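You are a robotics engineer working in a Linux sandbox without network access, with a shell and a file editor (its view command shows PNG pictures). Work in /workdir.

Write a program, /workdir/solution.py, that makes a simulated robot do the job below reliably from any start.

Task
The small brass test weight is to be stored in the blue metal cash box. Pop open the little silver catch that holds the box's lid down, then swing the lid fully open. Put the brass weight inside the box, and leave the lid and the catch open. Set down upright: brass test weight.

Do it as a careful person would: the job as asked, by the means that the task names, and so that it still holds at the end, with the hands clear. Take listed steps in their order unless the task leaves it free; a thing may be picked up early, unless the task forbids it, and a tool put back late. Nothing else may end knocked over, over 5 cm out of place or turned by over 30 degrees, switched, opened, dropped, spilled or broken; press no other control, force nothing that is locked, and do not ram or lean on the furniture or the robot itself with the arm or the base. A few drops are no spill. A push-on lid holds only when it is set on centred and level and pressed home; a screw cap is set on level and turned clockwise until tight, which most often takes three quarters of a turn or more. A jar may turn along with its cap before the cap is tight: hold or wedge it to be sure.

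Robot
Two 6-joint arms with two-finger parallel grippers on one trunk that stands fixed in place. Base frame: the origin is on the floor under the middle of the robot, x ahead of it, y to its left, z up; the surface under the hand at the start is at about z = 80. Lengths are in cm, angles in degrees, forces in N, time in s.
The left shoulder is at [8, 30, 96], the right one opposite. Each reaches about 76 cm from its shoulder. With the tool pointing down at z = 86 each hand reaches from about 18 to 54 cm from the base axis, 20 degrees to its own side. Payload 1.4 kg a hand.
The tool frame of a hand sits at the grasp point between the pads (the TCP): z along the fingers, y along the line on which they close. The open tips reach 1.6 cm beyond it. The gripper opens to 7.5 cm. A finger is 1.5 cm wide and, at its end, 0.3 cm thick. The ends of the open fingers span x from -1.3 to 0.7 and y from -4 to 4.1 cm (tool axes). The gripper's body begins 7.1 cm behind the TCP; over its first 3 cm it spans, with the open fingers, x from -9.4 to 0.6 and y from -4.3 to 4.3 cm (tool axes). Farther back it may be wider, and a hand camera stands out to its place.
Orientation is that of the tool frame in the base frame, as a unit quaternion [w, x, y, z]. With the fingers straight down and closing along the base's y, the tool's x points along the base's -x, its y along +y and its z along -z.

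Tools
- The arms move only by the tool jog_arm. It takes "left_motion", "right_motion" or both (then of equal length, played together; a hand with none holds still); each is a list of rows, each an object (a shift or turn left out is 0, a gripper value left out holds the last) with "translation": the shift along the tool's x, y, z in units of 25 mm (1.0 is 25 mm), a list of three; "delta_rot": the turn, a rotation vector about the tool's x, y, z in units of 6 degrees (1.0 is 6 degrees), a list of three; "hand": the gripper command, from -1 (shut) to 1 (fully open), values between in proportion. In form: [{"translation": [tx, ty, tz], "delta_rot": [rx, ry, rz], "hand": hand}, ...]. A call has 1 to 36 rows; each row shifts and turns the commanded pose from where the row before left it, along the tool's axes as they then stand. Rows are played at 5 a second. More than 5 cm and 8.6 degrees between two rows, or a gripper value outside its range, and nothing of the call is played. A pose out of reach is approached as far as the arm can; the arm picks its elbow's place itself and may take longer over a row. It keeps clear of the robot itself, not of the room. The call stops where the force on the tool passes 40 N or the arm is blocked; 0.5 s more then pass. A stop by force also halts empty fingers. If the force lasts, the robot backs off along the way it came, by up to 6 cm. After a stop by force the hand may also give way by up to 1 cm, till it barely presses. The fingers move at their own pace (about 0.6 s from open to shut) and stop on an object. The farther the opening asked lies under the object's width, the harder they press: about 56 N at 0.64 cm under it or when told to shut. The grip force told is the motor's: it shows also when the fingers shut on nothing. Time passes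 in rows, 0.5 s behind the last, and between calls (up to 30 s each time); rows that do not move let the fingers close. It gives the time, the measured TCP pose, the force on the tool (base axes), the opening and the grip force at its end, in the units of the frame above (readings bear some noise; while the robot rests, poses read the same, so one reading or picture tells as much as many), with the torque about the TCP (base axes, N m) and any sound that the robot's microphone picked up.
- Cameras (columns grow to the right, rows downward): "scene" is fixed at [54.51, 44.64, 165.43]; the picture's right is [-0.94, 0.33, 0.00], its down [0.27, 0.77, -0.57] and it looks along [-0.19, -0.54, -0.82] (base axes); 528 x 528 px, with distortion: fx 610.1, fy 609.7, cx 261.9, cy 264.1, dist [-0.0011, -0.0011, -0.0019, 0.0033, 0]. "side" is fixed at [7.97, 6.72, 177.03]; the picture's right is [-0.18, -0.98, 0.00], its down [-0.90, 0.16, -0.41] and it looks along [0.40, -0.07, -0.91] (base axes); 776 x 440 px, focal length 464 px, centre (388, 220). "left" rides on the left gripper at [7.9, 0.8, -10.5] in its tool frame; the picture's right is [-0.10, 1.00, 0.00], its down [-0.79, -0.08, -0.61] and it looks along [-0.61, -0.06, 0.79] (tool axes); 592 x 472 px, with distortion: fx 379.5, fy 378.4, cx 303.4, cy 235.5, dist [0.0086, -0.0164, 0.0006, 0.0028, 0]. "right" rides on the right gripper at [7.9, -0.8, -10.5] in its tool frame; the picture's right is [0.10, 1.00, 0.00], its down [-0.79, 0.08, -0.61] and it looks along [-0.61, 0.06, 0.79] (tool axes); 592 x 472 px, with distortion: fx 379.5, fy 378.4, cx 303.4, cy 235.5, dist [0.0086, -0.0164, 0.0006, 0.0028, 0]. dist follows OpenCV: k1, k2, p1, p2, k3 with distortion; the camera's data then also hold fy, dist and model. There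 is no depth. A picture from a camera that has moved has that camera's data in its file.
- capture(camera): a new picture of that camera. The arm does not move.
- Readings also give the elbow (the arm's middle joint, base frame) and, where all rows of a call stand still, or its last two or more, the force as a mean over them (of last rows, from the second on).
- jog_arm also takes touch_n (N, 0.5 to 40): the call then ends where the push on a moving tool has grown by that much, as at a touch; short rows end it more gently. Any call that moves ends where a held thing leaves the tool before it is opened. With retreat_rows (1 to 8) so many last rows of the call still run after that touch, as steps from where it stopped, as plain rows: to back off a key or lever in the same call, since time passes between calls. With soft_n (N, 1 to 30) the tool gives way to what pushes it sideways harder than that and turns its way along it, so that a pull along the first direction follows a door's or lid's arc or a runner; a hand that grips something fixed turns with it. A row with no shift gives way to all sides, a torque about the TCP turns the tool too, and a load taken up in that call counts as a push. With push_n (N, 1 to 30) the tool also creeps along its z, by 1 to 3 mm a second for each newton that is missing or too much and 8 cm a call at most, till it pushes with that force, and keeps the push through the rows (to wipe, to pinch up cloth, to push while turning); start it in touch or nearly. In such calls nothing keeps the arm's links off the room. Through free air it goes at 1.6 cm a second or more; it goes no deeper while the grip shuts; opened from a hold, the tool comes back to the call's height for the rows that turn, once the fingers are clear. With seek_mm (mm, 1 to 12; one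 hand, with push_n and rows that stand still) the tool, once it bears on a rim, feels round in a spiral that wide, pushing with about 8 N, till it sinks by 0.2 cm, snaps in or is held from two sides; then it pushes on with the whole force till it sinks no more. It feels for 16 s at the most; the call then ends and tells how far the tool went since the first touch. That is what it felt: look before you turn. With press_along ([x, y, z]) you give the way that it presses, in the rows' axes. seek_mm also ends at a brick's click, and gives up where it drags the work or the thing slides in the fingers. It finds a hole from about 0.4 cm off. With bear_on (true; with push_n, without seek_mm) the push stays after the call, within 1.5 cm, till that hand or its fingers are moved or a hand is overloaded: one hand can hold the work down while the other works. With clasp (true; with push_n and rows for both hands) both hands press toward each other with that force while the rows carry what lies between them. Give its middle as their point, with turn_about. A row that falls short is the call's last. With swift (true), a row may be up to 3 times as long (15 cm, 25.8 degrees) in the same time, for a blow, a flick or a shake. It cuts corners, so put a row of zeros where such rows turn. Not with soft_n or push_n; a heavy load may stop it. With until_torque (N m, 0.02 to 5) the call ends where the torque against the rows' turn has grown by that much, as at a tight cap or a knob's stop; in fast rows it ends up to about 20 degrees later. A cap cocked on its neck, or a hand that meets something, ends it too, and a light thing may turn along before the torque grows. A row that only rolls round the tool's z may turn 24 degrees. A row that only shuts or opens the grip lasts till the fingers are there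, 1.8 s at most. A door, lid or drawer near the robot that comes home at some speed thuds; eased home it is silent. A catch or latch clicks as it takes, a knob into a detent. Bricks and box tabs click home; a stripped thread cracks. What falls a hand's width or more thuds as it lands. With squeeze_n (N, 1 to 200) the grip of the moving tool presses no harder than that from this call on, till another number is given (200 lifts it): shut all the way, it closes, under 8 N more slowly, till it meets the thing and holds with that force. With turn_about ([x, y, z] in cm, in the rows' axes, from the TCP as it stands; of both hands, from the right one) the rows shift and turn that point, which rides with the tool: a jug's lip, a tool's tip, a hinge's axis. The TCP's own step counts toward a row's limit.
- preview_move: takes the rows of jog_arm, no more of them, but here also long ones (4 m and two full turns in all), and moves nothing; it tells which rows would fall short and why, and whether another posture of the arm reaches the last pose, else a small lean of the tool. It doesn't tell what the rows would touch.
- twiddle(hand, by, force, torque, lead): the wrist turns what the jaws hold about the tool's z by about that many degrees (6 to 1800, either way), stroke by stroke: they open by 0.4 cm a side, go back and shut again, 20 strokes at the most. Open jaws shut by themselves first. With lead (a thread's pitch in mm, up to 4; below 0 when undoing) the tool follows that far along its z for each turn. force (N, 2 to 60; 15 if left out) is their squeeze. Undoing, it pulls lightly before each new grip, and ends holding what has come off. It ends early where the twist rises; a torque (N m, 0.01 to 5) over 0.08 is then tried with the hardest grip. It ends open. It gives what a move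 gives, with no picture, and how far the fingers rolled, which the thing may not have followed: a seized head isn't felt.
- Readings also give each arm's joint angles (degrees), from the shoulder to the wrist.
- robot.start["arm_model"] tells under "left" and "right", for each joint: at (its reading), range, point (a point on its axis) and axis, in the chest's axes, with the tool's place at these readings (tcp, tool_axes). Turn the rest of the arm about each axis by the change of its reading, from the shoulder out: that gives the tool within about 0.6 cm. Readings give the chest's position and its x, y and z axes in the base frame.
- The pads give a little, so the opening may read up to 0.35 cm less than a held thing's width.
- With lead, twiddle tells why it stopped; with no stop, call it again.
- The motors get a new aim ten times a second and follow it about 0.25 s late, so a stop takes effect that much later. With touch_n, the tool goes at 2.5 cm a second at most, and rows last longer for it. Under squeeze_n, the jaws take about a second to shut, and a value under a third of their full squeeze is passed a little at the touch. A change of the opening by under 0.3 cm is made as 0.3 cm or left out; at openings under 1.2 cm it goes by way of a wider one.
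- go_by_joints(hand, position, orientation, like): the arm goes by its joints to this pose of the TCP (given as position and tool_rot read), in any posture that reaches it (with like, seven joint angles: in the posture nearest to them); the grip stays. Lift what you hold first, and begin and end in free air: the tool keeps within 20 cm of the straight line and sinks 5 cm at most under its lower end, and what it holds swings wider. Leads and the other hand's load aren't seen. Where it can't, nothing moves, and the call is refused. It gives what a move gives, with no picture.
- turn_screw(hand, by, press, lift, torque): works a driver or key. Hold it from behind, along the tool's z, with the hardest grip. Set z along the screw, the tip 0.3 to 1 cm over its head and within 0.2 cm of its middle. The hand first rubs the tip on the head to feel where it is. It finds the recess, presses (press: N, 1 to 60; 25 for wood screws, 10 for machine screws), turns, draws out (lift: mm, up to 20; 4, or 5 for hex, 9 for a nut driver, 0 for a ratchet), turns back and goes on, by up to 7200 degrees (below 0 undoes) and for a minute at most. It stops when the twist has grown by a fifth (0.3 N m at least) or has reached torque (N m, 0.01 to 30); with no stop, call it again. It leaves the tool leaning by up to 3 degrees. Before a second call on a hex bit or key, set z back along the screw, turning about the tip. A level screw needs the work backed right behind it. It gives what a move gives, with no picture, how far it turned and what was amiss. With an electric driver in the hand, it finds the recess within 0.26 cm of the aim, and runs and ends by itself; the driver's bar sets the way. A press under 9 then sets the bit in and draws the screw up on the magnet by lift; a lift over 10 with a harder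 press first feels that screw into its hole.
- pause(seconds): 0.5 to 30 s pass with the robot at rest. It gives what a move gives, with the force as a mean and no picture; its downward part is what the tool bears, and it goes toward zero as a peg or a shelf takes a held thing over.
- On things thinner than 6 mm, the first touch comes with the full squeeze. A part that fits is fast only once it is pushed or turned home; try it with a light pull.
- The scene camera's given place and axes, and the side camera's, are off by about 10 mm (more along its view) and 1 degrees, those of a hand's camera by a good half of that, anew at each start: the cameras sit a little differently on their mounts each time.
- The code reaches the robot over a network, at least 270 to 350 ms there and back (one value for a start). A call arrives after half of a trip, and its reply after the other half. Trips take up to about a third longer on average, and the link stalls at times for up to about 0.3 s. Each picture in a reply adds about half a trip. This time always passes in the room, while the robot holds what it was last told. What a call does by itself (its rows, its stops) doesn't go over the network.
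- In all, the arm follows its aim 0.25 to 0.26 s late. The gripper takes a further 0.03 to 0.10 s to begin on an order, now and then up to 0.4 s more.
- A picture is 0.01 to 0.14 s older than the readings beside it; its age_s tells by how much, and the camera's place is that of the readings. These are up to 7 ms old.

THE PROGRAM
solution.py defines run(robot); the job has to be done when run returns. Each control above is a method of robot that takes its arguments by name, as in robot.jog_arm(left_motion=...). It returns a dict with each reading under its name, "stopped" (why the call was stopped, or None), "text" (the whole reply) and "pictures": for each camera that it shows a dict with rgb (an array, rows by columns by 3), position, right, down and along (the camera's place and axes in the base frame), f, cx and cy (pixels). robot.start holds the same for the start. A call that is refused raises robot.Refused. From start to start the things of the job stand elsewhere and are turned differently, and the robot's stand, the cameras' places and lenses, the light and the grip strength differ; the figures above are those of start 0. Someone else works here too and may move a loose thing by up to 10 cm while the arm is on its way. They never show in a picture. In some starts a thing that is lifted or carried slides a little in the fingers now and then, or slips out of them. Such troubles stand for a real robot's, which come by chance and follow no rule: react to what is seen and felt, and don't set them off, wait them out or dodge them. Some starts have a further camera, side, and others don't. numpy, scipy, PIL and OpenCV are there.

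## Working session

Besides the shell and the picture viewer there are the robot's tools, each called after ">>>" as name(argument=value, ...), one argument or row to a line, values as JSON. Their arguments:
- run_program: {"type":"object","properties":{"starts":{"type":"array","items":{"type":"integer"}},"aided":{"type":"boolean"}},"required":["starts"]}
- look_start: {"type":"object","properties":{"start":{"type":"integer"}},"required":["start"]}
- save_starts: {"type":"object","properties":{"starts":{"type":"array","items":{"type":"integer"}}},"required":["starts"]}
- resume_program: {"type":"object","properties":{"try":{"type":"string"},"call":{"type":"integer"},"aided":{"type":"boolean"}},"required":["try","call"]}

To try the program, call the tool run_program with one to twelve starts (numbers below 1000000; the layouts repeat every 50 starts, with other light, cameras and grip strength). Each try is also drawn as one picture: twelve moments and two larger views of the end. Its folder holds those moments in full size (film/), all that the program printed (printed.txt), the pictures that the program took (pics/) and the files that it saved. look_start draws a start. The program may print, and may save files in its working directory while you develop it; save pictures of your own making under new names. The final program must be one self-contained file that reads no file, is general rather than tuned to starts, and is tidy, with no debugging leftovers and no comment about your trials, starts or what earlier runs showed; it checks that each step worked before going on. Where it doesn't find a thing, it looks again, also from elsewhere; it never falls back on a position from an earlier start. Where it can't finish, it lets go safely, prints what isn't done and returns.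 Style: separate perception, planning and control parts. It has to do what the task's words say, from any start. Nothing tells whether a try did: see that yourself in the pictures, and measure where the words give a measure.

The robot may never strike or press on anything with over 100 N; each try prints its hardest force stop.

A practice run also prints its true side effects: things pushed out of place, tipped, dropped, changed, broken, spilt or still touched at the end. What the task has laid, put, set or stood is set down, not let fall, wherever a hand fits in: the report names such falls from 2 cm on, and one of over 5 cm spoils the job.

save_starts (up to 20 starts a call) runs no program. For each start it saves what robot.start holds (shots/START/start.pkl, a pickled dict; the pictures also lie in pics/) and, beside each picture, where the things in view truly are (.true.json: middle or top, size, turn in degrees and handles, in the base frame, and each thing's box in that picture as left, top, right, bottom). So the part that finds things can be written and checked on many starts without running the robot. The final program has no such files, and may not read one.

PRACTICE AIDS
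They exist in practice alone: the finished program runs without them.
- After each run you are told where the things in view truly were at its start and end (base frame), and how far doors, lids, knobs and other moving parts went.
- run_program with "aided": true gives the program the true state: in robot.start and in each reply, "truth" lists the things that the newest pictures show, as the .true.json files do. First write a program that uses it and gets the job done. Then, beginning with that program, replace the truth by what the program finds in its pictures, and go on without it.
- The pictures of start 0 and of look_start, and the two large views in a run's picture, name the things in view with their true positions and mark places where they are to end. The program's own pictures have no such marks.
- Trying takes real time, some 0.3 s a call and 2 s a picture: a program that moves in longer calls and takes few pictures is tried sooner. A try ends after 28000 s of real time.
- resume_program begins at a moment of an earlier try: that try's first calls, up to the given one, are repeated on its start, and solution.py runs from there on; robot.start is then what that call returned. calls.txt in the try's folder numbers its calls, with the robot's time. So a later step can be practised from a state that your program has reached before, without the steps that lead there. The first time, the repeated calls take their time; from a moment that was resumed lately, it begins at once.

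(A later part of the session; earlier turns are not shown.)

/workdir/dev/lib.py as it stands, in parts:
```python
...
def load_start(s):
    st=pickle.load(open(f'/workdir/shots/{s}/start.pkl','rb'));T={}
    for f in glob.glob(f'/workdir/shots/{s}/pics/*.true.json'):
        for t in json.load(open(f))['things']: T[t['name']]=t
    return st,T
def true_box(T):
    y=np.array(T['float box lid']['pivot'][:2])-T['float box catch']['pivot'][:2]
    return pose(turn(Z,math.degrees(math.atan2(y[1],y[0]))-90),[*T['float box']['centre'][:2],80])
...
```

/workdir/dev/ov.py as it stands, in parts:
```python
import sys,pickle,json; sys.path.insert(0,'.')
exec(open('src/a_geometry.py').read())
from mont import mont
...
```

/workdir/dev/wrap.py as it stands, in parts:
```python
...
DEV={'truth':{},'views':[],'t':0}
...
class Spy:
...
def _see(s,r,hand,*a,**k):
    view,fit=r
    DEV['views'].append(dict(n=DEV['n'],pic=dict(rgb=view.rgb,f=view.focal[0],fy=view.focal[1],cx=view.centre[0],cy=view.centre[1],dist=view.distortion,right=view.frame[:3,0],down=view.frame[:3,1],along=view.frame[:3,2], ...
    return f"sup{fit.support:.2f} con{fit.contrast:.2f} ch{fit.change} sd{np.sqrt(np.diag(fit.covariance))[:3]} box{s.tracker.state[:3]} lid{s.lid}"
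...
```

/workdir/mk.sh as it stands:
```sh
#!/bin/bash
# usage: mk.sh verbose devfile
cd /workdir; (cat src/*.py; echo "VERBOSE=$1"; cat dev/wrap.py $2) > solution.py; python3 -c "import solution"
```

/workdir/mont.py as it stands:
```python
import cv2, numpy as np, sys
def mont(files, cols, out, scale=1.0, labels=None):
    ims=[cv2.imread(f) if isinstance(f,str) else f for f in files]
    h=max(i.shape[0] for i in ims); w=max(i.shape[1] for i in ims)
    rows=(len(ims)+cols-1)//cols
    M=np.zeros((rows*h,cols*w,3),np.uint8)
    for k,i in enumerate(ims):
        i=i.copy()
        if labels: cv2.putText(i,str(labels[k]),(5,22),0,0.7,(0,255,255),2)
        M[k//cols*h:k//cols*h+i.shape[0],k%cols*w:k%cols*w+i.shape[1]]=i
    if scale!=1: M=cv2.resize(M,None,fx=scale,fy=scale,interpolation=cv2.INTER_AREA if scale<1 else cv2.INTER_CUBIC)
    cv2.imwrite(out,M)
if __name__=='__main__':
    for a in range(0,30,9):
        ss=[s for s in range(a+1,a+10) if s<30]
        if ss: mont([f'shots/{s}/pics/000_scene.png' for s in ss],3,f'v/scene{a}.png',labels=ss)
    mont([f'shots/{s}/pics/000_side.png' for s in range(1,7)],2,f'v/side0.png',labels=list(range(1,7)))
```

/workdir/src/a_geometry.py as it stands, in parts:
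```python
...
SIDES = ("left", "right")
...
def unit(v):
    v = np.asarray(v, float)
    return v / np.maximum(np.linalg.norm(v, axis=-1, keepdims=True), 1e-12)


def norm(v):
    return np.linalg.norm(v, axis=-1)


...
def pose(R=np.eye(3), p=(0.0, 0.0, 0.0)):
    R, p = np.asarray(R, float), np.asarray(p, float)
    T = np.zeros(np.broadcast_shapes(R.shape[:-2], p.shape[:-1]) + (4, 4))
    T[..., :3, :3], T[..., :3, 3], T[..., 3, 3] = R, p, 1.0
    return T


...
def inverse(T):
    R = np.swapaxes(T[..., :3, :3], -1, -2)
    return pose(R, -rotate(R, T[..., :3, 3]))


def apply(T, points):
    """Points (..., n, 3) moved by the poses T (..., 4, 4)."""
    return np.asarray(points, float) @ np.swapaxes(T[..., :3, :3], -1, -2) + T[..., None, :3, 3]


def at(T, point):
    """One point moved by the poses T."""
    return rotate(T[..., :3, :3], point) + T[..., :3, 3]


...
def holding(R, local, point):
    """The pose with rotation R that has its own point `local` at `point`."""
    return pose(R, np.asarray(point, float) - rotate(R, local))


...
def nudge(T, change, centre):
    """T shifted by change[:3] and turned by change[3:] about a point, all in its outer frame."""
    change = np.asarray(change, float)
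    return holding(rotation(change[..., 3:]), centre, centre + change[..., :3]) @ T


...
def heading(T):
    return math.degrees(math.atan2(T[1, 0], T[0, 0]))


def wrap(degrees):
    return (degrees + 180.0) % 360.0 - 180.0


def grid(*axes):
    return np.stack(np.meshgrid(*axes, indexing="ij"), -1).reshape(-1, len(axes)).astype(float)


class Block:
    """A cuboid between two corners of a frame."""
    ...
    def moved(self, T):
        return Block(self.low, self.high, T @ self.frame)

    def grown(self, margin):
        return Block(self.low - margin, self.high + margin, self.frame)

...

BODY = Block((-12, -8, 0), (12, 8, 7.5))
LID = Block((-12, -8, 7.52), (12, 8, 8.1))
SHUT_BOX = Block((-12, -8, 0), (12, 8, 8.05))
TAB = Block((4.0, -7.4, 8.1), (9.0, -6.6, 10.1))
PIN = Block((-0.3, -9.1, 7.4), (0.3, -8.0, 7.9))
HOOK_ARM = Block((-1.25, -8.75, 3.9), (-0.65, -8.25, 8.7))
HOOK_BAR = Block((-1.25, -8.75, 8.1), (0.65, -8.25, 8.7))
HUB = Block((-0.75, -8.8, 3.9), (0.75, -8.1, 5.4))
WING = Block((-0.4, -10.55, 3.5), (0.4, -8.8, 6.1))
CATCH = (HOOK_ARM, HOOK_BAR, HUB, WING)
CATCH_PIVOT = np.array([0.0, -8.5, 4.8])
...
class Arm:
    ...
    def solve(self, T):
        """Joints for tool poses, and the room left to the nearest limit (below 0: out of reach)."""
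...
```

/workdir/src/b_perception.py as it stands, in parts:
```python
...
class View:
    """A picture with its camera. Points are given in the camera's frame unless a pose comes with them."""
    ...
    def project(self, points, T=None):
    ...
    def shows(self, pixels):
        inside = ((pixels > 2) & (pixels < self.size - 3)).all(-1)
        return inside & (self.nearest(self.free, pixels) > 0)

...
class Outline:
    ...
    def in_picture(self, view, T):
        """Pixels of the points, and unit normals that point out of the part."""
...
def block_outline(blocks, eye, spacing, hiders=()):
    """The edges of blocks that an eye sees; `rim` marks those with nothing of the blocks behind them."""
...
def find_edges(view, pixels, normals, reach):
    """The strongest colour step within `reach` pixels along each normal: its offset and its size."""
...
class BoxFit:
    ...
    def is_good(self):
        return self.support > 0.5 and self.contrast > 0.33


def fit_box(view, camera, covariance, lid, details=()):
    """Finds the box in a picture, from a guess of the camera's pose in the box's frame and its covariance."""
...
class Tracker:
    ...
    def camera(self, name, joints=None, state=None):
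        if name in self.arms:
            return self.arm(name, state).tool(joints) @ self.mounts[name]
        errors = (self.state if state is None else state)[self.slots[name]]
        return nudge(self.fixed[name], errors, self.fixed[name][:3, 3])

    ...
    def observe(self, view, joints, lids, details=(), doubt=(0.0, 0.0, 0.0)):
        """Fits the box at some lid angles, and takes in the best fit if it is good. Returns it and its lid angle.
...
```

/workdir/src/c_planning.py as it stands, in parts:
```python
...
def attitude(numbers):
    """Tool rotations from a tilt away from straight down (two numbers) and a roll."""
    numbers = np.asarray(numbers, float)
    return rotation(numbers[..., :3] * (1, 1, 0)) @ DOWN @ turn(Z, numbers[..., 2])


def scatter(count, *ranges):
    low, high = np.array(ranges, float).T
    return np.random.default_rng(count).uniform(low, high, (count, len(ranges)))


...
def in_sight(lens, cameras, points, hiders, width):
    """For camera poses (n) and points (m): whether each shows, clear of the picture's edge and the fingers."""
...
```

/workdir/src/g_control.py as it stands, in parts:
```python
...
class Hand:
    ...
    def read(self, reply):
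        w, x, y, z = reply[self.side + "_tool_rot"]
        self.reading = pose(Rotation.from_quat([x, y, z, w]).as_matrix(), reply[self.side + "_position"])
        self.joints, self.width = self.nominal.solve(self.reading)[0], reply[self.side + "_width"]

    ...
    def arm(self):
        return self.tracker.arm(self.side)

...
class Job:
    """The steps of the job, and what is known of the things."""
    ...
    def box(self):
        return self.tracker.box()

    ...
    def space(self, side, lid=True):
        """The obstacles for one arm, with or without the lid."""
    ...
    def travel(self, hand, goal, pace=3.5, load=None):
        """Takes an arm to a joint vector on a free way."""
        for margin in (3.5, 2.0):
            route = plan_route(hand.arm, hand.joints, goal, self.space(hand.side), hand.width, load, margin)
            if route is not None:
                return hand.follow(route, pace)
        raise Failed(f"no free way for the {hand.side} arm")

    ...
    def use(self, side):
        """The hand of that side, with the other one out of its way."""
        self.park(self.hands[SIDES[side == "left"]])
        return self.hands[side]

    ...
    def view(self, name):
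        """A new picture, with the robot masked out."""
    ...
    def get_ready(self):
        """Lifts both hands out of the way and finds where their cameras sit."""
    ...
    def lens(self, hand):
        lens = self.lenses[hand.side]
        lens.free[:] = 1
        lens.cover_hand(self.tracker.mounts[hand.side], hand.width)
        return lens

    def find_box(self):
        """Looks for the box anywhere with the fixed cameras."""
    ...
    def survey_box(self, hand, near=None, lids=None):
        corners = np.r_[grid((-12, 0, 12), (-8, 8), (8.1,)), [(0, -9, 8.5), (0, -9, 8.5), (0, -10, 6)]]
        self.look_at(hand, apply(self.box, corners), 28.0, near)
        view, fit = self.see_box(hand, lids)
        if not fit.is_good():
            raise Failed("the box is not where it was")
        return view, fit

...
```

View /workdir/v/a.png

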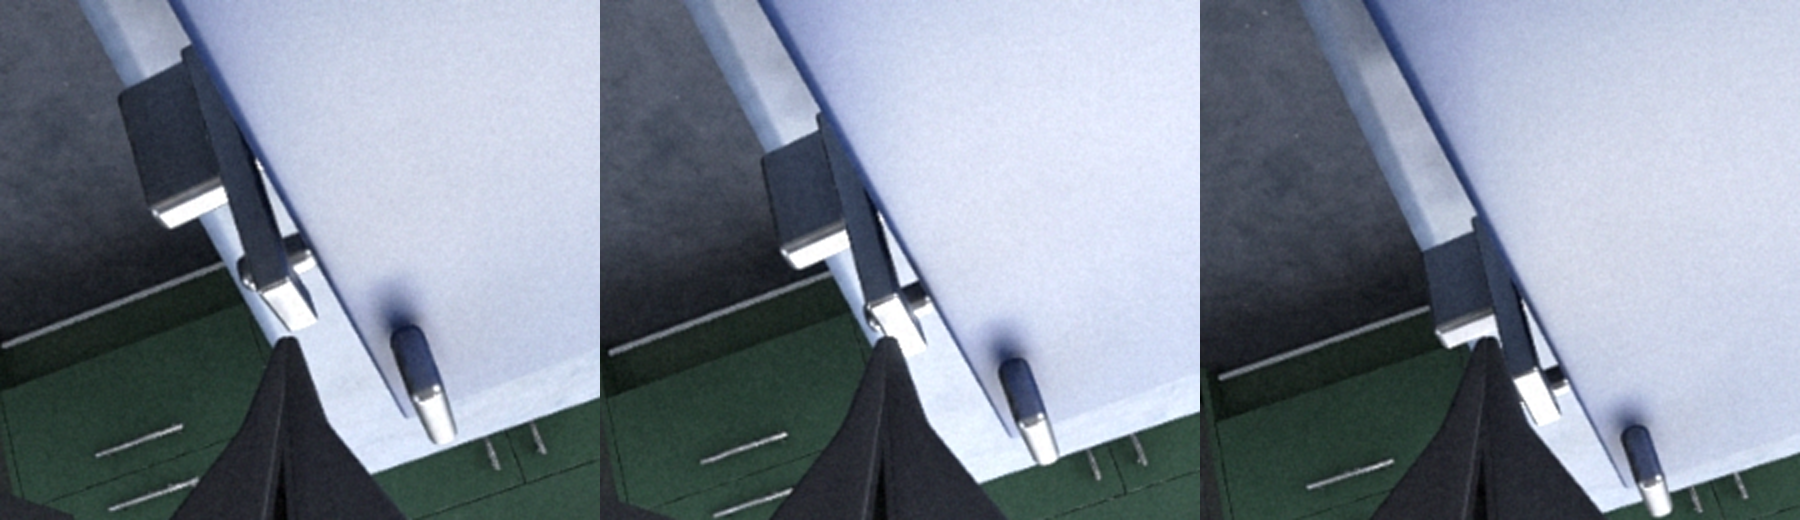

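```bash
cd /workdir/dev; cat > tab2.py <<'E'
from lib import *
for s in range(38):
    st,T=load_start(s);B=true_box(T);w=T.get('brass test weight',{}).get('centre',[0,0,0])
    f=wrap(heading(B)-90)
    print(f"{s:2d} box({B[0,3]:.0f},{B[1,3]:.0f}) face{f:5.0f} catch({at(B,(0,-9,0))[0]:.0f},{at(B,(0,-9,0))[1]:.0f}) w({w[0]:.0f},{w[1]:.0f}) {'S' if 'side' in st['pictures'] else '-'}",end=' | ' if s%2==0 else '\n')
E
python3 tab2.py
cat > x4.py <<'E'
def dump(name,job,hand):
    v=job.view(hand.side)
    fit,_=job.tracker.observe(v,hand.joints,(job.lid,),(),(0.1,0.1,0.3))
    _see(job,(v,fit),hand); DEV['views'][-1].update(mount=job.tracker.mounts[hand.side],pred=inverse(job.tracker.camera(hand.side,hand.joints))@job.box)
    print(name,fit.is_good(),round(fit.support,2),round(fit.contrast,2),inverse(fit.relative)[:3,3])
def run(robot):
    robot=Spy(robot);job=Job(robot)
    try:
        job.get_ready();job.find_box()
        w=DEV['truth']['brass test weight']['centre'];job.weight=pose(p=(w[0],w[1],80));job.depth=max(w[0],job.box[0,3])
        for side in SIDES:
            hand=job.use(side); 
            try: job.survey_box(hand)
            except Failed as e: print(e); continue
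            mount=job.tracker.mounts[side];box=job.box;space=job.space(side);lens=job.lens(hand)
            n=scatter(60000,(-95,95),(-95,70),(-180,180),(15,24),(-.3,.3),(-.4,0))
            cams=holding(attitude(n)@mount[:3,:3],unit(np.c_[n[:,4:6],np.ones(len(n))])*n[:,3:4],at(box,(0,-9,6.5)))
            q,room=hand.arm.solve(cams@inverse(mount)); ok=room>4; cams,q=cams[ok][:4000],q[ok][:4000]
            gaps=np.minimum(*space.gaps(hand.arm,q,7.5))
            pts=apply(box,np.r_[grid((-12,-6,0,6,12),(-8.1,),(0.1,8.1)),grid((-12,12),(0,8),(8.1,))])
            hid=[SHUT_BOX.moved(box).grown(-.2)]
            seen=in_sight(lens,cams,pts,hid,7.5).mean(-1); cs=in_sight(lens,cams,apply(box,grid((-1.5,1),(-8.5,-10.5),(4,8.7))),(),7.5).all(-1)
            d=unit(apply(inverse(box),cams[:,:3,3])-(0,-9,6.5))
            ok=(gaps>3.5)&cs&(seen>.55)&(d[:,1]<0.15); print(side,ok.sum())
            q,d,seen=q[ok],d[ok],seen[ok];chosen=[]
            if not len(q): continue
            far=np.ones(len(q))
            for k in range(6):
                i=(far+.5*seen).argmax();chosen.append(i);far=np.minimum(far,norm(d-d[i]))
            for i in chosen:
                try: job.travel(hand,q[i]); dump(side,job,hand)
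                except Failed as e: print(e)
    except Exception: traceback.print_exc(file=__import__('sys').stdout)
    pickle.dump(DEV['views'],open('views.pkl','wb'))
E
cd ..; ./mk.sh 0 dev/x4.py
```

```text
 0 box(45,-3) face -179 catch(36,-3) w(59,18) S |  1 box(54,-3) face -118 catch(50,-11) w(49,27) S
 2 box(42,-10) face  162 catch(34,-7) w(54,12) S |  3 box(46,-4) face -174 catch(37,-5) w(55,32) S
 4 box(63,2) face  -79 catch(65,-6) w(55,33) S |  5 box(61,-4) face   72 catch(64,5) w(66,11) S
 6 box(62,0) face -138 catch(55,-6) w(56,22) S |  7 box(52,-17) face -127 catch(47,-24) w(43,18) S
 8 box(55,-20) face  -34 catch(62,-25) w(38,6) S |  9 box(54,-13) face    9 catch(63,-11) w(39,24) S
10 box(59,-18) face   -7 catch(68,-19) w(44,28) S | 11 box(59,-8) face  113 catch(55,0) w(60,9) S
12 box(55,-7) face   -8 catch(64,-8) w(47,18) S | 13 box(45,4) face  -78 catch(47,-5) w(50,38) S
14 box(54,-8) face  104 catch(52,1) w(42,18) S | 15 box(52,-8) face -151 catch(44,-13) w(53,31) S
16 box(58,-11) face  -35 catch(66,-16) w(46,19) S | 17 box(58,-13) face  147 catch(51,-8) w(52,12) S
18 box(46,9) face  102 catch(44,18) w(46,28) S | 19 box(58,-9) face   40 catch(65,-3) w(44,22) S
20 box(46,-2) face  170 catch(38,-0) w(47,21) S | 21 box(56,-10) face   63 catch(60,-2) w(51,17) S
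22 box(64,-11) face   66 catch(68,-3) w(49,16) S | 23 box(48,-16) face   73 catch(50,-8) w(47,11) S
24 box(61,-12) face   67 catch(64,-3) w(73,5) S | 25 box(58,-16) face  -14 catch(66,-18) w(44,22) S
26 box(59,-15) face  -84 catch(60,-24) w(43,17) S | 27 box(50,-20) face   28 catch(58,-16) w(37,20) S
28 box(43,-9) face -166 catch(34,-11) w(40,13) S | 29 box(58,-12) face   20 catch(67,-9) w(51,10) S
30 box(50,-23) face   43 catch(56,-17) w(54,12) S | 31 box(53,-11) face  -19 catch(62,-14) w(49,27) S
32 box(55,-5) face  -83 catch(56,-14) w(58,23) S | 33 box(57,-7) face    4 catch(66,-6) w(64,26) S
34 box(49,-7) face  -63 catch(53,-15) w(49,15) S | 35 box(53,-12) face  138 catch(47,-6) w(51,14) S
36 box(62,-1) face  -38 catch(70,-6) w(54,34) S | 37 box(49,5) face -152 catch(41,1) w(56,24) S
```

>>> run_program(
  starts=[20,14],
  aided=true,
)

```text
start 20: the program ran to its end; ended at 121 s after 41 calls; force stops 0; side effects: none; picture: runs/010_start20/film.png
truly, at the start (base frame, cm): float box catch middle [37.6, -0.1, 85.5], turned to 0.0 degrees (shut 0.0, open 80.0); float box lid middle [46.1, -2.2, 87.9], turned to -0.0 degrees (shut 0.0, open 105.0); brass test weight middle [46.6, 21.4, 83.0], turned 145.0 degrees; float box middle [46.4, -2.0, 83.7], turned -101.0 degrees; scale power switch middle [68.8, 35.8, 85.8], turned to -9.0 degrees (shut 9.0, open -9.0); print key middle [66.5, 43.0, 85.8], slid to -0.0 (shut 0.0, open 0.4); label printer middle [69.6, 27.1, 83.6], turned -90.0 degrees; onion key middle [66.5, 49.4, 85.8], slid to -0.0 (shut 0.0, open 0.4); tare key middle [70.9, 44.0, 85.8], slid to -0.0 (shut 0.0, open 0.4); label roll lid middle [74.5, 27.1, 87.6], turned to -0.0 degrees (shut 0.0, open 105.0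); lime key middle [66.5, 54.0, 85.8], slid to -0.0 (shut 0.0, open 0.4); chilli key middle [70.9, 49.4, 85.8], slid to -0.0 (shut 0.0, open 0.4); avocado key middle [66.5, 58.6, 85.8], slid to -0.0 (shut 0.0, open 0.4); cucumber key middle [70.9, 54.0, 85.8], slid to -0.0 (shut 0.0, open 0.4); bruised tomato middle [75.5, 9.8, 83.0], turned -90.0 degrees; tomato key middle [70.9, 58.6, 85.8], slid to -0.0 (shut 0.0, open 0.4)
truly, at the end (base frame, cm): float box catch middle [37.6, -0.1, 85.5], turned to 0.0 degrees (shut 0.0, open 80.0); float box lid middle [46.1, -2.2, 87.9], turned to -0.0 degrees (shut 0.0, open 105.0); brass test weight middle [46.6, 21.4, 83.0], turned 145.0 degrees; float box middle [46.4, -2.0, 83.7], turned -101.0 degrees; print key middle [66.5, 43.0, 85.8], slid to -0.0 (shut 0.0, open 0.4); onion key middle [66.5, 49.4, 85.8], slid to -0.0 (shut 0.0, open 0.4); bruised tomato middle [75.5, 9.8, 83.0], turned -90.0 degrees; lime key middle [66.5, 54.0, 85.8], slid to -0.0 (shut 0.0, open 0.4); label printer middle [69.6, 27.1, 83.6], turned -90.0 degrees; scale power switch middle [68.8, 35.8, 85.8], turned to -9.0 degrees (shut 9.0, open -9.0); avocado key middle [66.5, 58.6, 85.8], slid to -0.0 (shut 0.0, open 0.4)
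truly, parts that move: float box catch turns from 0 (shut) to 80 (open) degrees: 0 at the start, 0 to 0 on the way, 0 at the end; float box lid turns from 0 (shut) to 105 (open) degrees: -0 at the start, -0 to -0 on the way, -0 at the end; scale power switch turns from 9 (shut) to -9 (open) degrees: -9 at the start, -9 to -9 on the way, -9 at the end; print key slides from 0 (shut) to 4 (open) mm: -0 at the start, -0 to -0 on the way, -0 at the end; onion key slides from 0 (shut) to 4 (open) mm: -0 at the start, -0 to -0 on the way, -0 at the end; tare key slides from 0 (shut) to 4 (open) mm: -0 at the start, -0 to -0 on the way, -0 at the end; label roll lid turns from 0 (shut) to 105 (open) degrees: -0 at the start, -0 to -0 on the way, -0 at the end; lime key slides from 0 (shut) to 4 (open) mm: -0 at the start, -0 to -0 on the way, -0 at the end
#10 11s find_box [ 46.36  -2.26 259.65] T[c0.0 l-0.0 b[46.4, -2.0, 83.7] -101.0/0 w[46.6, 21.4, 83.0]/0]
#12 20s see_box sup0.90 con0.65 ch[ 0.52  0.33  1.32  1.2  -2.72  2.53] sd[0.02 0.02 0.04] box[ 47.03  -2.77 259.19] lid0.0
left 461
left True 0.95 0.68 [ -7.86 -27.35  19.5 ]
left True 0.93 0.49 [ 4.5  -9.4  28.64]
left True 0.84 0.57 [ 15.5  -24.91   8.07]
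left True 0.85 0.38 [-19.05 -10.87  10.03]
left True 0.78 0.35 [-12.41 -10.68  24.4 ]
left True 0.9 0.73 [  3.29 -28.54  13.12]
#28 74s see_box sup0.85 con0.57 ch[ 0.82 -0.03  0.23 -0.44  0.7   2.63] sd[0.02 0.02 0.04] box[ 46.67  -2.42 258.15] lid0.0
right 634
right True 0.9 0.69 [  9.92 -24.78  18.78]
right True 0.8 0.42 [-13.74 -16.54  20.49]
right True 0.8 0.44 [21.33 -7.54 12.88]
right True 0.84 0.72 [10.08 -8.63 27.75]
right True 0.83 0.65 [ -6.07 -24.92   9.64]
right True 0.99 0.71 [ -0.17 -18.24  27.03]

start 14: the program ran to its end; ended at 116 s after 40 calls; force stops 0; side effects: none; picture: runs/010_start14/film.png
truly, at the start (base frame, cm): float box catch middle [51.8, 0.8, 85.5], turned to 0.0 degrees (shut 0.0, open 80.0); float box lid middle [53.4, -7.8, 87.9], turned to -0.0 degrees (shut 0.0, open 105.0); brass test weight middle [41.9, 17.9, 83.0], turned 46.0 degrees; float box middle [53.7, -8.0, 83.7], turned -166.0 degrees; print key middle [71.5, 33.0, 85.8], slid to -0.0 (shut 0.0, open 0.4); onion key middle [71.5, 39.4, 85.8], slid to -0.0 (shut 0.0, open 0.4); scale power switch middle [73.8, 25.8, 85.8], turned to -9.0 degrees (shut 9.0, open -9.0); lime key middle [71.5, 44.0, 85.8], slid to -0.0 (shut 0.0, open 0.4); tare key middle [75.9, 34.0, 85.8], slid to -0.0 (shut 0.0, open 0.4); avocado key middle [71.5, 48.6, 85.8], slid to -0.0 (shut 0.0, open 0.4); label printer middle [74.6, 17.1, 83.6], turned -90.0 degrees; chilli key middle [75.9, 39.4, 85.8], slid to -0.0 (shut 0.0, open 0.4); cucumber key middle [75.9, 44.0, 85.8], slid to -0.0 (shut 0.0, open 0.4); tomato key middle [75.9, 48.6, 85.8], slid to -0.0 (shut 0.0, open 0.4); label roll lid middle [79.5, 17.1, 87.6], turned to -0.0 degrees (shut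 0.0, open 105.0)
truly, at the end (base frame, cm): float box catch middle [51.8, 0.8, 85.5], turned to 0.0 degrees (shut 0.0, open 80.0); float box lid middle [53.4, -7.8, 87.9], turned to -0.0 degrees (shut 0.0, open 105.0); brass test weight middle [41.9, 17.9, 83.0], turned 46.0 degrees; float box middle [53.7, -8.0, 83.7], turned -166.0 degrees; label printer middle [74.6, 17.1, 83.6], turned -90.0 degrees; label roll lid middle [79.5, 17.1, 87.6], turned to -0.0 degrees (shut 0.0, open 105.0); bruised tomato middle [80.5, -0.2, 83.0], turned -90.0 degrees; scale power switch middle [73.8, 25.8, 85.8], turned to -9.0 degrees (shut 9.0, open -9.0); print key middle [71.5, 33.0, 85.8], slid to -0.0 (shut 0.0, open 0.4); tare key middle [75.9, 34.0, 85.8], slid to -0.0 (shut 0.0, open 0.4); onion key middle [71.5, 39.4, 85.8], slid to -0.0 (shut 0.0, open 0.4); dial scale needle middle [88.2, -16.0, 91.1], turned to 0.2 degrees (shut -45.0, open 390.0); chilli key middle [75.9, 39.4, 85.8], slid to -0.0 (shut 0.0, open 0.4); paper bag middle [94.0, 6.0, 87.0]
truly, parts that move: float box catch turns from 0 (shut) to 80 (open) degrees: 0 at the start, 0 to 0 on the way, 0 at the end; float box lid turns from 0 (shut) to 105 (open) degrees: -0 at the start, -0 to -0 on the way, -0 at the end; print key slides from 0 (shut) to 4 (open) mm: -0 at the start, -0 to -0 on the way, -0 at the end; onion key slides from 0 (shut) to 4 (open) mm: -0 at the start, -0 to -0 on the way, -0 at the end; scale power switch turns from 9 (shut) to -9 (open) degrees: -9 at the start, -9 to -9 on the way, -9 at the end; lime key slides from 0 (shut) to 4 (open) mm: -0 at the start, -0 to -0 on the way, -0 at the end; tare key slides from 0 (shut) to 4 (open) mm: -0 at the start, -0 to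 -0 on the way, -0 at the end; avocado key slides from 0 (shut) to 4 (open) mm: -0 at the start, -0 to -0 on the way, -0 at the end
#10 11s find_box [ 54.11  -6.86 194.59] T[c0.0 l-0.0 b[53.7, -8.0, 83.7] -166.0/0 w[41.9, 17.9, 83.0]/0]
#12 21s see_box sup0.80 con0.49 ch[-0.88 -1.93 -0.82 -2.42  1.15 -2.11] sd[0.03 0.03 0.04] box[ 53.73  -7.61 194.82] lid0.0
left 413
left True 0.76 0.53 [  4.23 -28.06  19.61]
left True 0.85 0.43 [22.49 -9.28 13.67]
left True 0.86 0.52 [ 1.85 -7.79 27.74]
left True 0.83 0.48 [ 16.16 -24.39   8.09]
left True 0.63 0.42 [ -6.7  -18.97  23.06]
left True 0.95 0.81 [ -4.05 -27.78   8.17]
#27 68s see_box sup0.88 con0.87 ch[ 0.45  0.16 -0.58  1.89 -1.19  1.92] sd[0.03 0.03 0.06] box[ 53.18  -7.78 193.71] lid0.0
right 39
right True 0.76 0.6 [ 11.56 -24.57  19.39]
right True 0.78 0.42 [20.47 -9.1  12.87]
right True 0.8 0.56 [ 6.04 -9.59 28.74]
right True 0.83 0.48 [ 20.97 -20.79   8.74]
right True 0.75 0.37 [ 12.84 -10.83  20.03]
right True 0.79 0.51 [  6.14 -22.7   23.15]
```

```bash
cd /workdir/dev; cat > v2.py <<'E'
from lib import *
def loadv(f):
    out=[]
    for d in pickle.load(open(f'/workdir/runs/{f}/views.pkl','rb')):
        v=View(d['pic'],d['name']); v.free=np.unpackbits(d['free'])[:v.free.size].reshape(v.free.shape); d['v']=v; out.append(d)
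    return out
def crop(v,T,blocks,centre=(0,-9,6.3),half=3.6,px=440,draw=True):
    c=v.project(np.array([centre],float),T)[0]; s=half*v.focal[0]/at(T,centre)[2]; k=px/(2*s)
    up=v.project(np.array([centre],float)+[0,0.3,1],T)[0]-c; a=math.atan2(up[0],-up[1]); R=k*np.array([[math.cos(a),math.sin(a)],[-math.sin(a),math.cos(a)]])
    M=np.c_[R,px/2-R@c]
    im=cv2.warpAffine((255*(v.rgb[...,::-1]/255)**.7).astype(np.uint8),M,(px,px),flags=cv2.INTER_CUBIC)
    if draw:
        o=block_outline(blocks,inverse(T)[:3,3],.15)
        for u in v.project(o.points,T): cv2.circle(im,tuple(int(round(x)) for x in M@[*u,1]),1,(0,0,255),-1)
    return im
if __name__=='__main__':
    V=[d for d in loadv('010_start20') if 'pred' in d]
    mont([crop(d['v'],d['rel'],(SHUT_BOX,TAB,PIN)+CATCH) for d in V],4,'/workdir/v/a.png')
E
python3 v2.py
```

```text
(no output)
```

View /workdir/v/a.png

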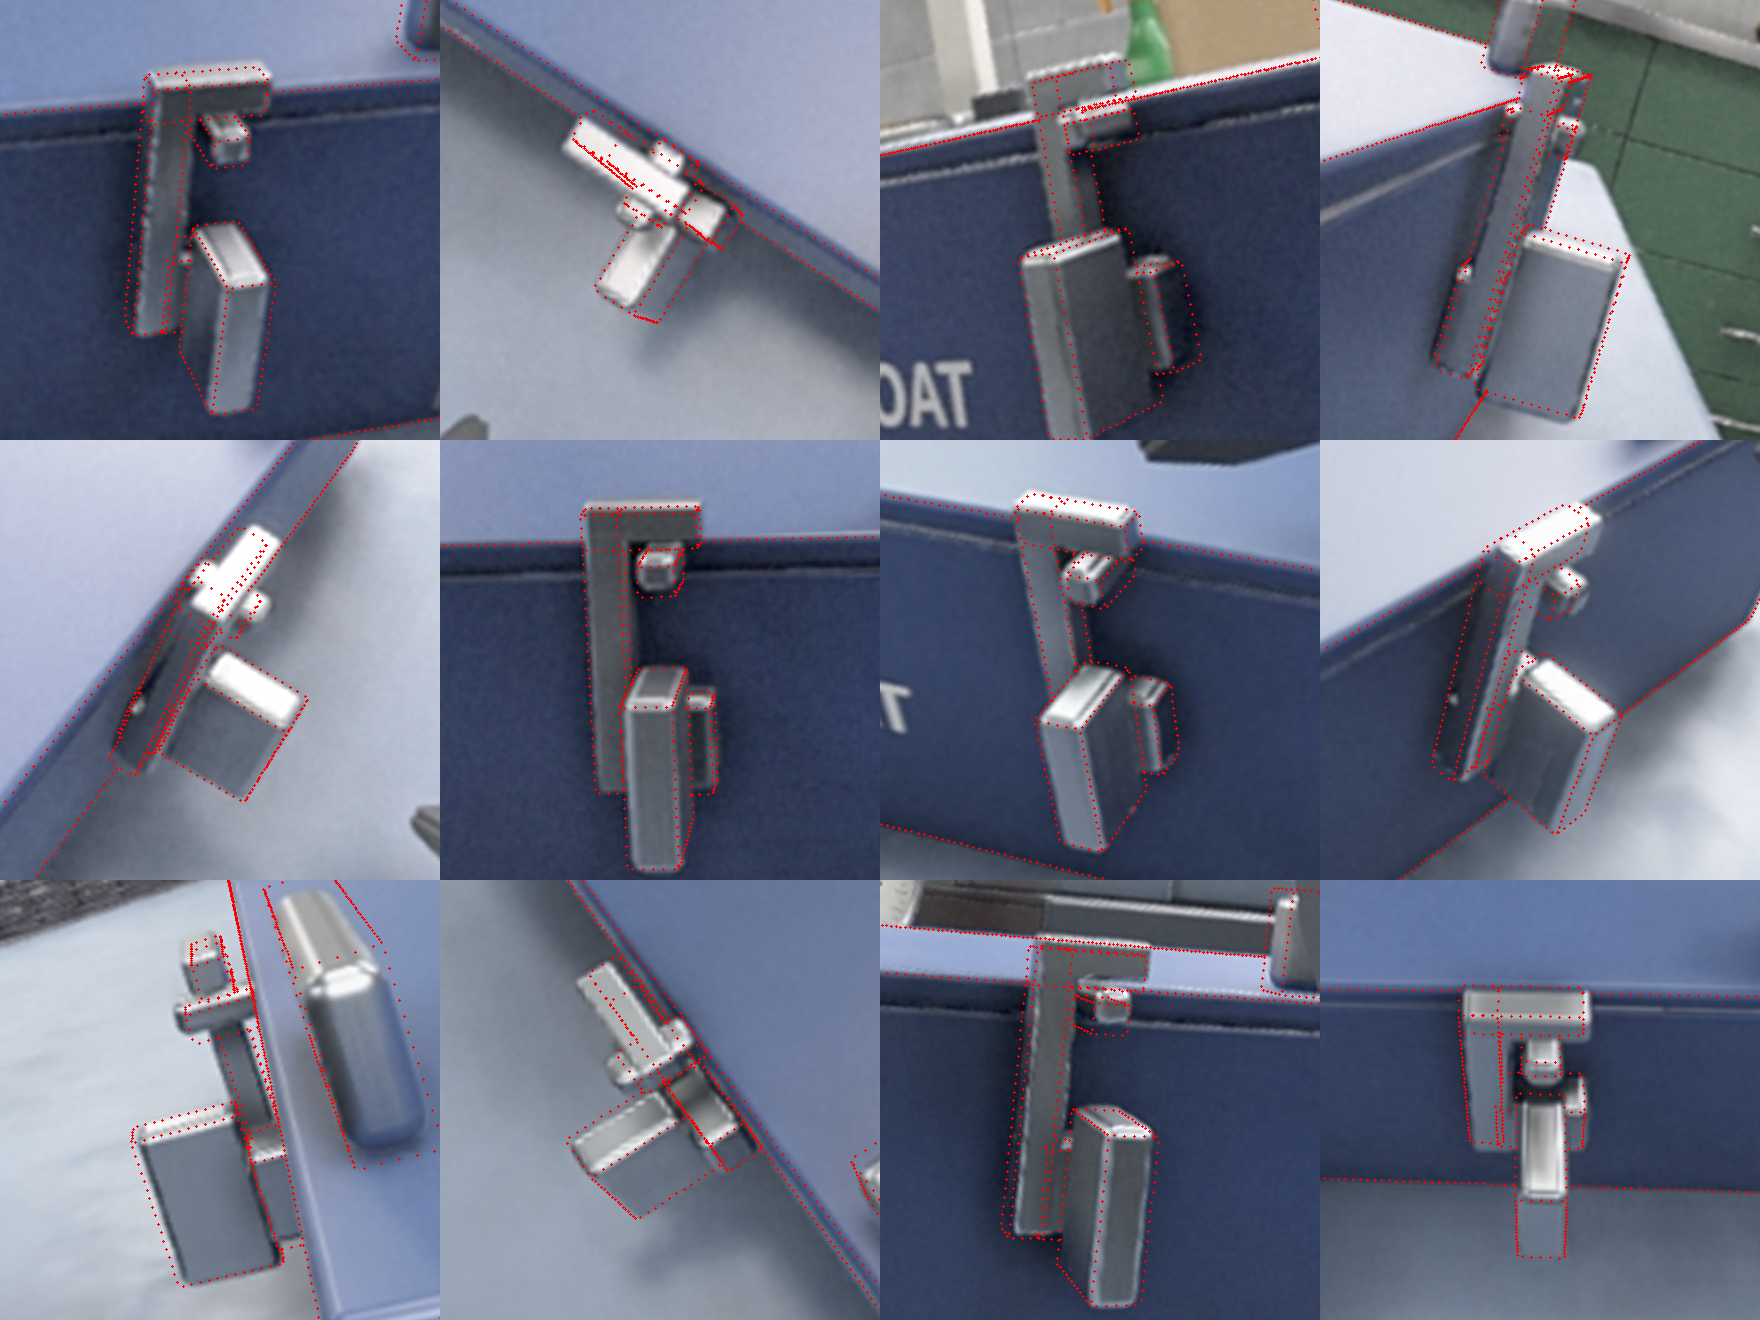

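```bash
cd /workdir/dev; cat > v3.py <<'E'
from v2 import *
from scipy.optimize import least_squares
V=[d for f in ('010_start20','010_start14') for d in loadv(f) if 'pred' in d]
names='hx hy hz tx0 tx1 ty0 ty1 tz px py pz0 pz1 ax0 ax1 ay0 ay1 az0 az1 bx1 bz0 ux uy0 uz0 uz1 wx wy0 wy1 wz0 wz1'.split()
p0=np.array([12,8,8.05,4,9,-7.4,-6.6,10.1,.3,-9.1,7.4,7.9,-1.25,-.65,-8.75,-8.25,3.9,8.7,.65,8.1,.75,-8.8,3.9,5.4,.4,-10.55,-8.8,3.5,6.1])
def blocks(p):
    g=dict(zip(names,p)); globals().update(g)
    return (Block((-hx,-hy,0),(hx,hy,hz)),Block((tx0,ty0,hz),(tx1,ty1,tz)),Block((-px,py,pz0),(px,-8,pz1)),Block((ax0,ay0,az0),(ax1,ay1,bz0)),Block((ax0,ay0,bz0),(bx1,ay1,az1)),Block((-ux,uy0,uz0),(ux,-8.1,uz1)),Block((-wx,wy0,wz0),(wx,wy1,wz1)))
p=p0.copy();Ts=[d['rel'] for d in V]
for it in range(7):
    B=blocks(p);data=[]
    for d,T in zip(V,Ts):
        v=d['v'];eye=inverse(T)[:3,3];rows=[]
        for k,b in enumerate(B):
            o=block_outline([b],eye,.6 if k==0 else .12,[c for c in B if c is not b])
            if not len(o): continue
            pix,nor=o.in_picture(v,T);off,size=find_edges(v,pix,nor,3 if it<3 else 2);w=v.shows(pix)*np.clip((size-.05)/.15,0,1)*np.where(o.rim,1,.4)
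            rows.append(np.c_[np.full(len(o),k),(o.points-b.middle)/b.half,pix+off[:,None]*nor,nor,w][w>0])
        data.append(np.concatenate(rows))
    n=len(p)
    def res(x):
        B=blocks(x[:n]);M=np.array([b.middle for b in B]);H=np.array([b.half for b in B]);out=[]
        for i,(d,T,r) in enumerate(zip(V,Ts,data)):
            k=r[:,0].astype(int);pts=M[k]+H[k]*r[:,1:4]
            out.append(((d['v'].project(pts,T@nudge(np.eye(4),x[n+6*i:n+6*i+6],(0,-8,6)))-r[:,4:6])*r[:,6:8]).sum(-1)*r[:,8])
        return np.concatenate(out+[(x[:n]-p0)*np.r_[300,3*np.ones(n-1)]])
    from scipy.sparse import lil_matrix
    S=lil_matrix((sum(map(len,data))+n,n+6*len(V)));S[:,:n]=1;a=0
    for i,r in enumerate(data): S[a:a+len(r),n+6*i:n+6*i+6]=1;a+=len(r)
    s=least_squares(res,np.r_[p,np.zeros(6*len(V))],loss='soft_l1',f_scale=.5,jac_sparsity=S,max_nfev=12)
    p=s.x[:n];Ts=[T@nudge(np.eye(4),s.x[n+6*i:n+6*i+6],(0,-8,6)) for i,T in enumerate(Ts)]
    print(it,round(s.cost))
print({k:round(float(v),2) for k,v in zip(names,p)})
pickle.dump(Ts,open('gt010.pkl','wb'))
print(np.array([at(inverse(T)@d['rel'],(0,-8.5,8.5))-(0,-8.5,8.5) for d,T in zip(V,Ts)]).T)
mont([crop(d['v'],T,blocks(p),px=400) for d,T in list(zip(V,Ts))[::2]],4,'/workdir/v/a.png')
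E
time python3 v3.py
```

```text
0 2662
1 2812
2 2832
3 1733
4 1670
5 1671
6 1645
{'hx': 12.0, 'hy': 8.0, 'hz': 8.17, 'tx0': 4.12, 'tx1': 8.98, 'ty0': -7.31, 'ty1': -6.77, 'tz': 9.96, 'px': 0.27, 'py': -9.27, 'pz0': 7.62, 'pz1': 7.99, 'ax0': -1.2, 'ax1': -0.52, 'ay0': -8.89, 'ay1': -8.36, 'az0': 4.01, 'az1': 8.85, 'bx1': 0.68, 'bz0': 8.2, 'ux': 0.75, 'uy0': -8.87, 'uz0': 4.06, 'uz1': 5.45, 'wx': 0.36, 'wy0': -10.47, 'wy1': -8.87, 'wz0': 3.45, 'wz1': 6.15}
[[-0.    0.1   0.01  0.15 -0.24 -0.    0.04 -0.08 -0.19 -0.01  0.02 -0.03 -0.03 -0.43  0.02 -0.05 -0.24 -0.09  0.02  0.04  0.04 -0.2  -0.23 -0.  ]
 [-0.09  0.04  0.06  0.   -0.01 -0.06 -0.04  0.01 -0.06  0.03 -0.04 -0.02 -0.03  0.04  0.06 -0.16  0.06  0.18 -0.03 -0.01 -0.    0.08 -0.01 -0.01]
 [ 0.06  0.13  0.07  0.08  0.31  0.05  0.12  0.08 -0.04  0.1   0.01  0.16  0.14  0.01  0.26  0.08  0.08 -0.05 -0.06  0.05  0.08 -0.06 -0.02  0.1 ]]
real	0m20.458s
user	0m19.576s
sys	0m0.423s
```

View /workdir/v/a.png

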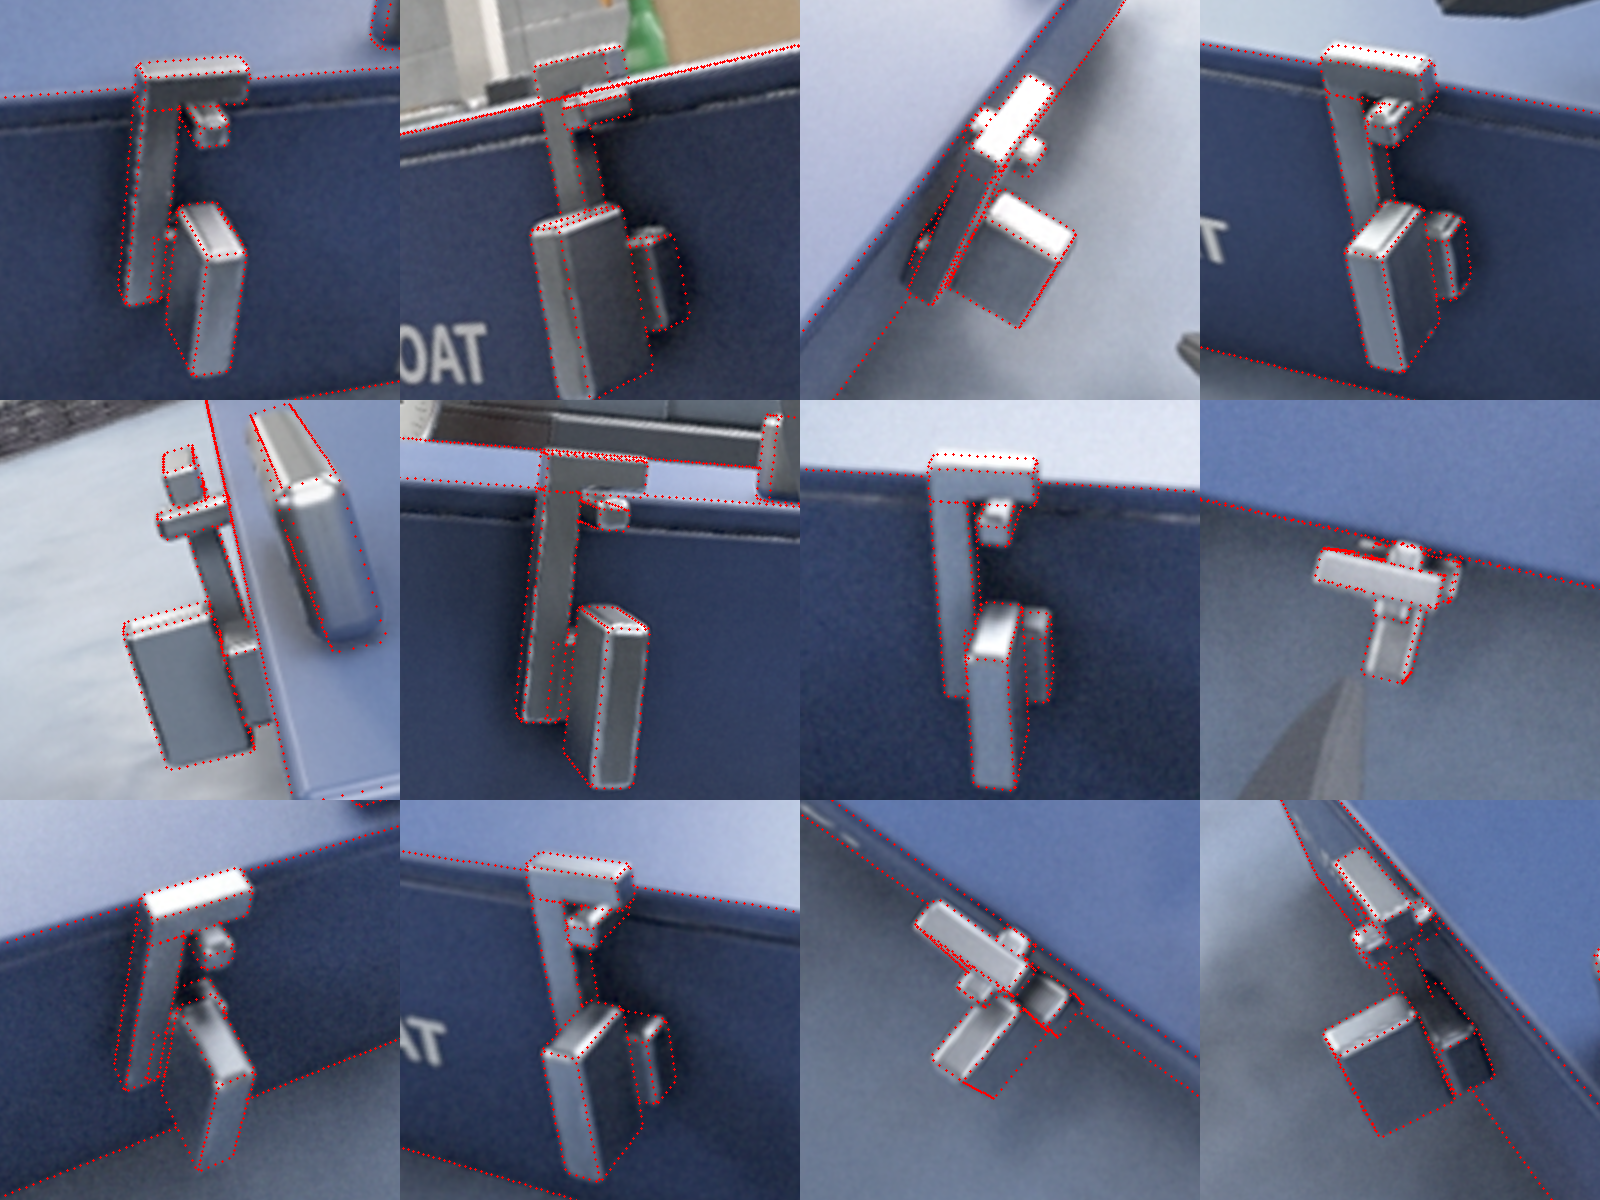

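```bash
cd /workdir; python3 - <<'E'
import re
s=open('src/a_geometry.py').read()
a=s.index('BODY = Block');b=s.index('CATCH = (')
s=s[:a]+'''BODY = Block((-12, -8, 0), (12, 8, 7.5))
LID = Block((-12, -8, 7.52), (12, 8, 8.15))
SHUT_BOX = Block((-12, -8, 0), (12, 8, 8.15))
TAB = Block((4.05, -7.35, 8.15), (9.0, -6.7, 10.0))
PIN = Block((-0.28, -9.27, 7.55), (0.28, -8.0, 8.02))
HOOK_ARM = Block((-1.2, -8.9, 4.0), (-0.55, -8.35, 8.2))
HOOK_BAR = Block((-1.2, -8.9, 8.2), (0.7, -8.35, 8.85))
HUB = Block((-0.75, -8.87, 4.05), (0.75, -8.1, 5.5))
WING = Block((-0.37, -10.48, 3.45), (0.37, -8.87, 6.15))
'''+s[b:]
open('src/a_geometry.py','w').write(s)
E
cd dev; cat > v4.py <<'E'
from v2 import *
V=[d for d in loadv('008_start3') if d['n']<105]
ims=[]
for d in V[1::2]:
    v=d['v'];t=time.time()
    f=fit_box(v,inverse(d['rel']),np.diag([.7,.7,.7,1,1,1])**2,0,(TAB,PIN)+CATCH)
    print(d['n'],round(f.support,2),round(f.contrast,2),f.change,round(time.time()-t,2))
    ims.append(crop(v,f.relative,(SHUT_BOX,TAB,PIN)+CATCH,(1.5,-8.5,7.5),5.5,px=560))
mont(ims,3,'/workdir/v/a.png')
E
python3 v4.py
```

```text
15 0.63 0.32 [-0.11 -0.1  -0.13 -1.05  0.13  0.01] 0.2
28 0.68 0.29 [-0.18 -0.18 -0.39 -0.78 -0.4   0.24] 0.19
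32 0.63 0.29 [0.11 0.01 0.09 0.09 0.11 0.01] 0.23
45 0.65 0.33 [ 0.02 -0.    0.08 -0.3  -0.01 -0.03] 0.18
49 0.65 0.3 [ 0.12  0.01  0.06  0.39 -0.03 -0.16] 0.23
62 0.71 0.33 [ 0.25 -0.03 -0.04 -0.37 -0.08 -0.22] 0.2
66 0.79 0.35 [ 0.29 -0.05 -0.04 -0.16  0.16 -0.27] 0.21
82 0.78 0.4 [ 0.23 -0.03 -0.02  0.09 -0.18 -0.18] 0.21
87 0.96 0.48 [ 0.23 -0.14  0.13 -0.13  0.38  0.27] 0.28
```

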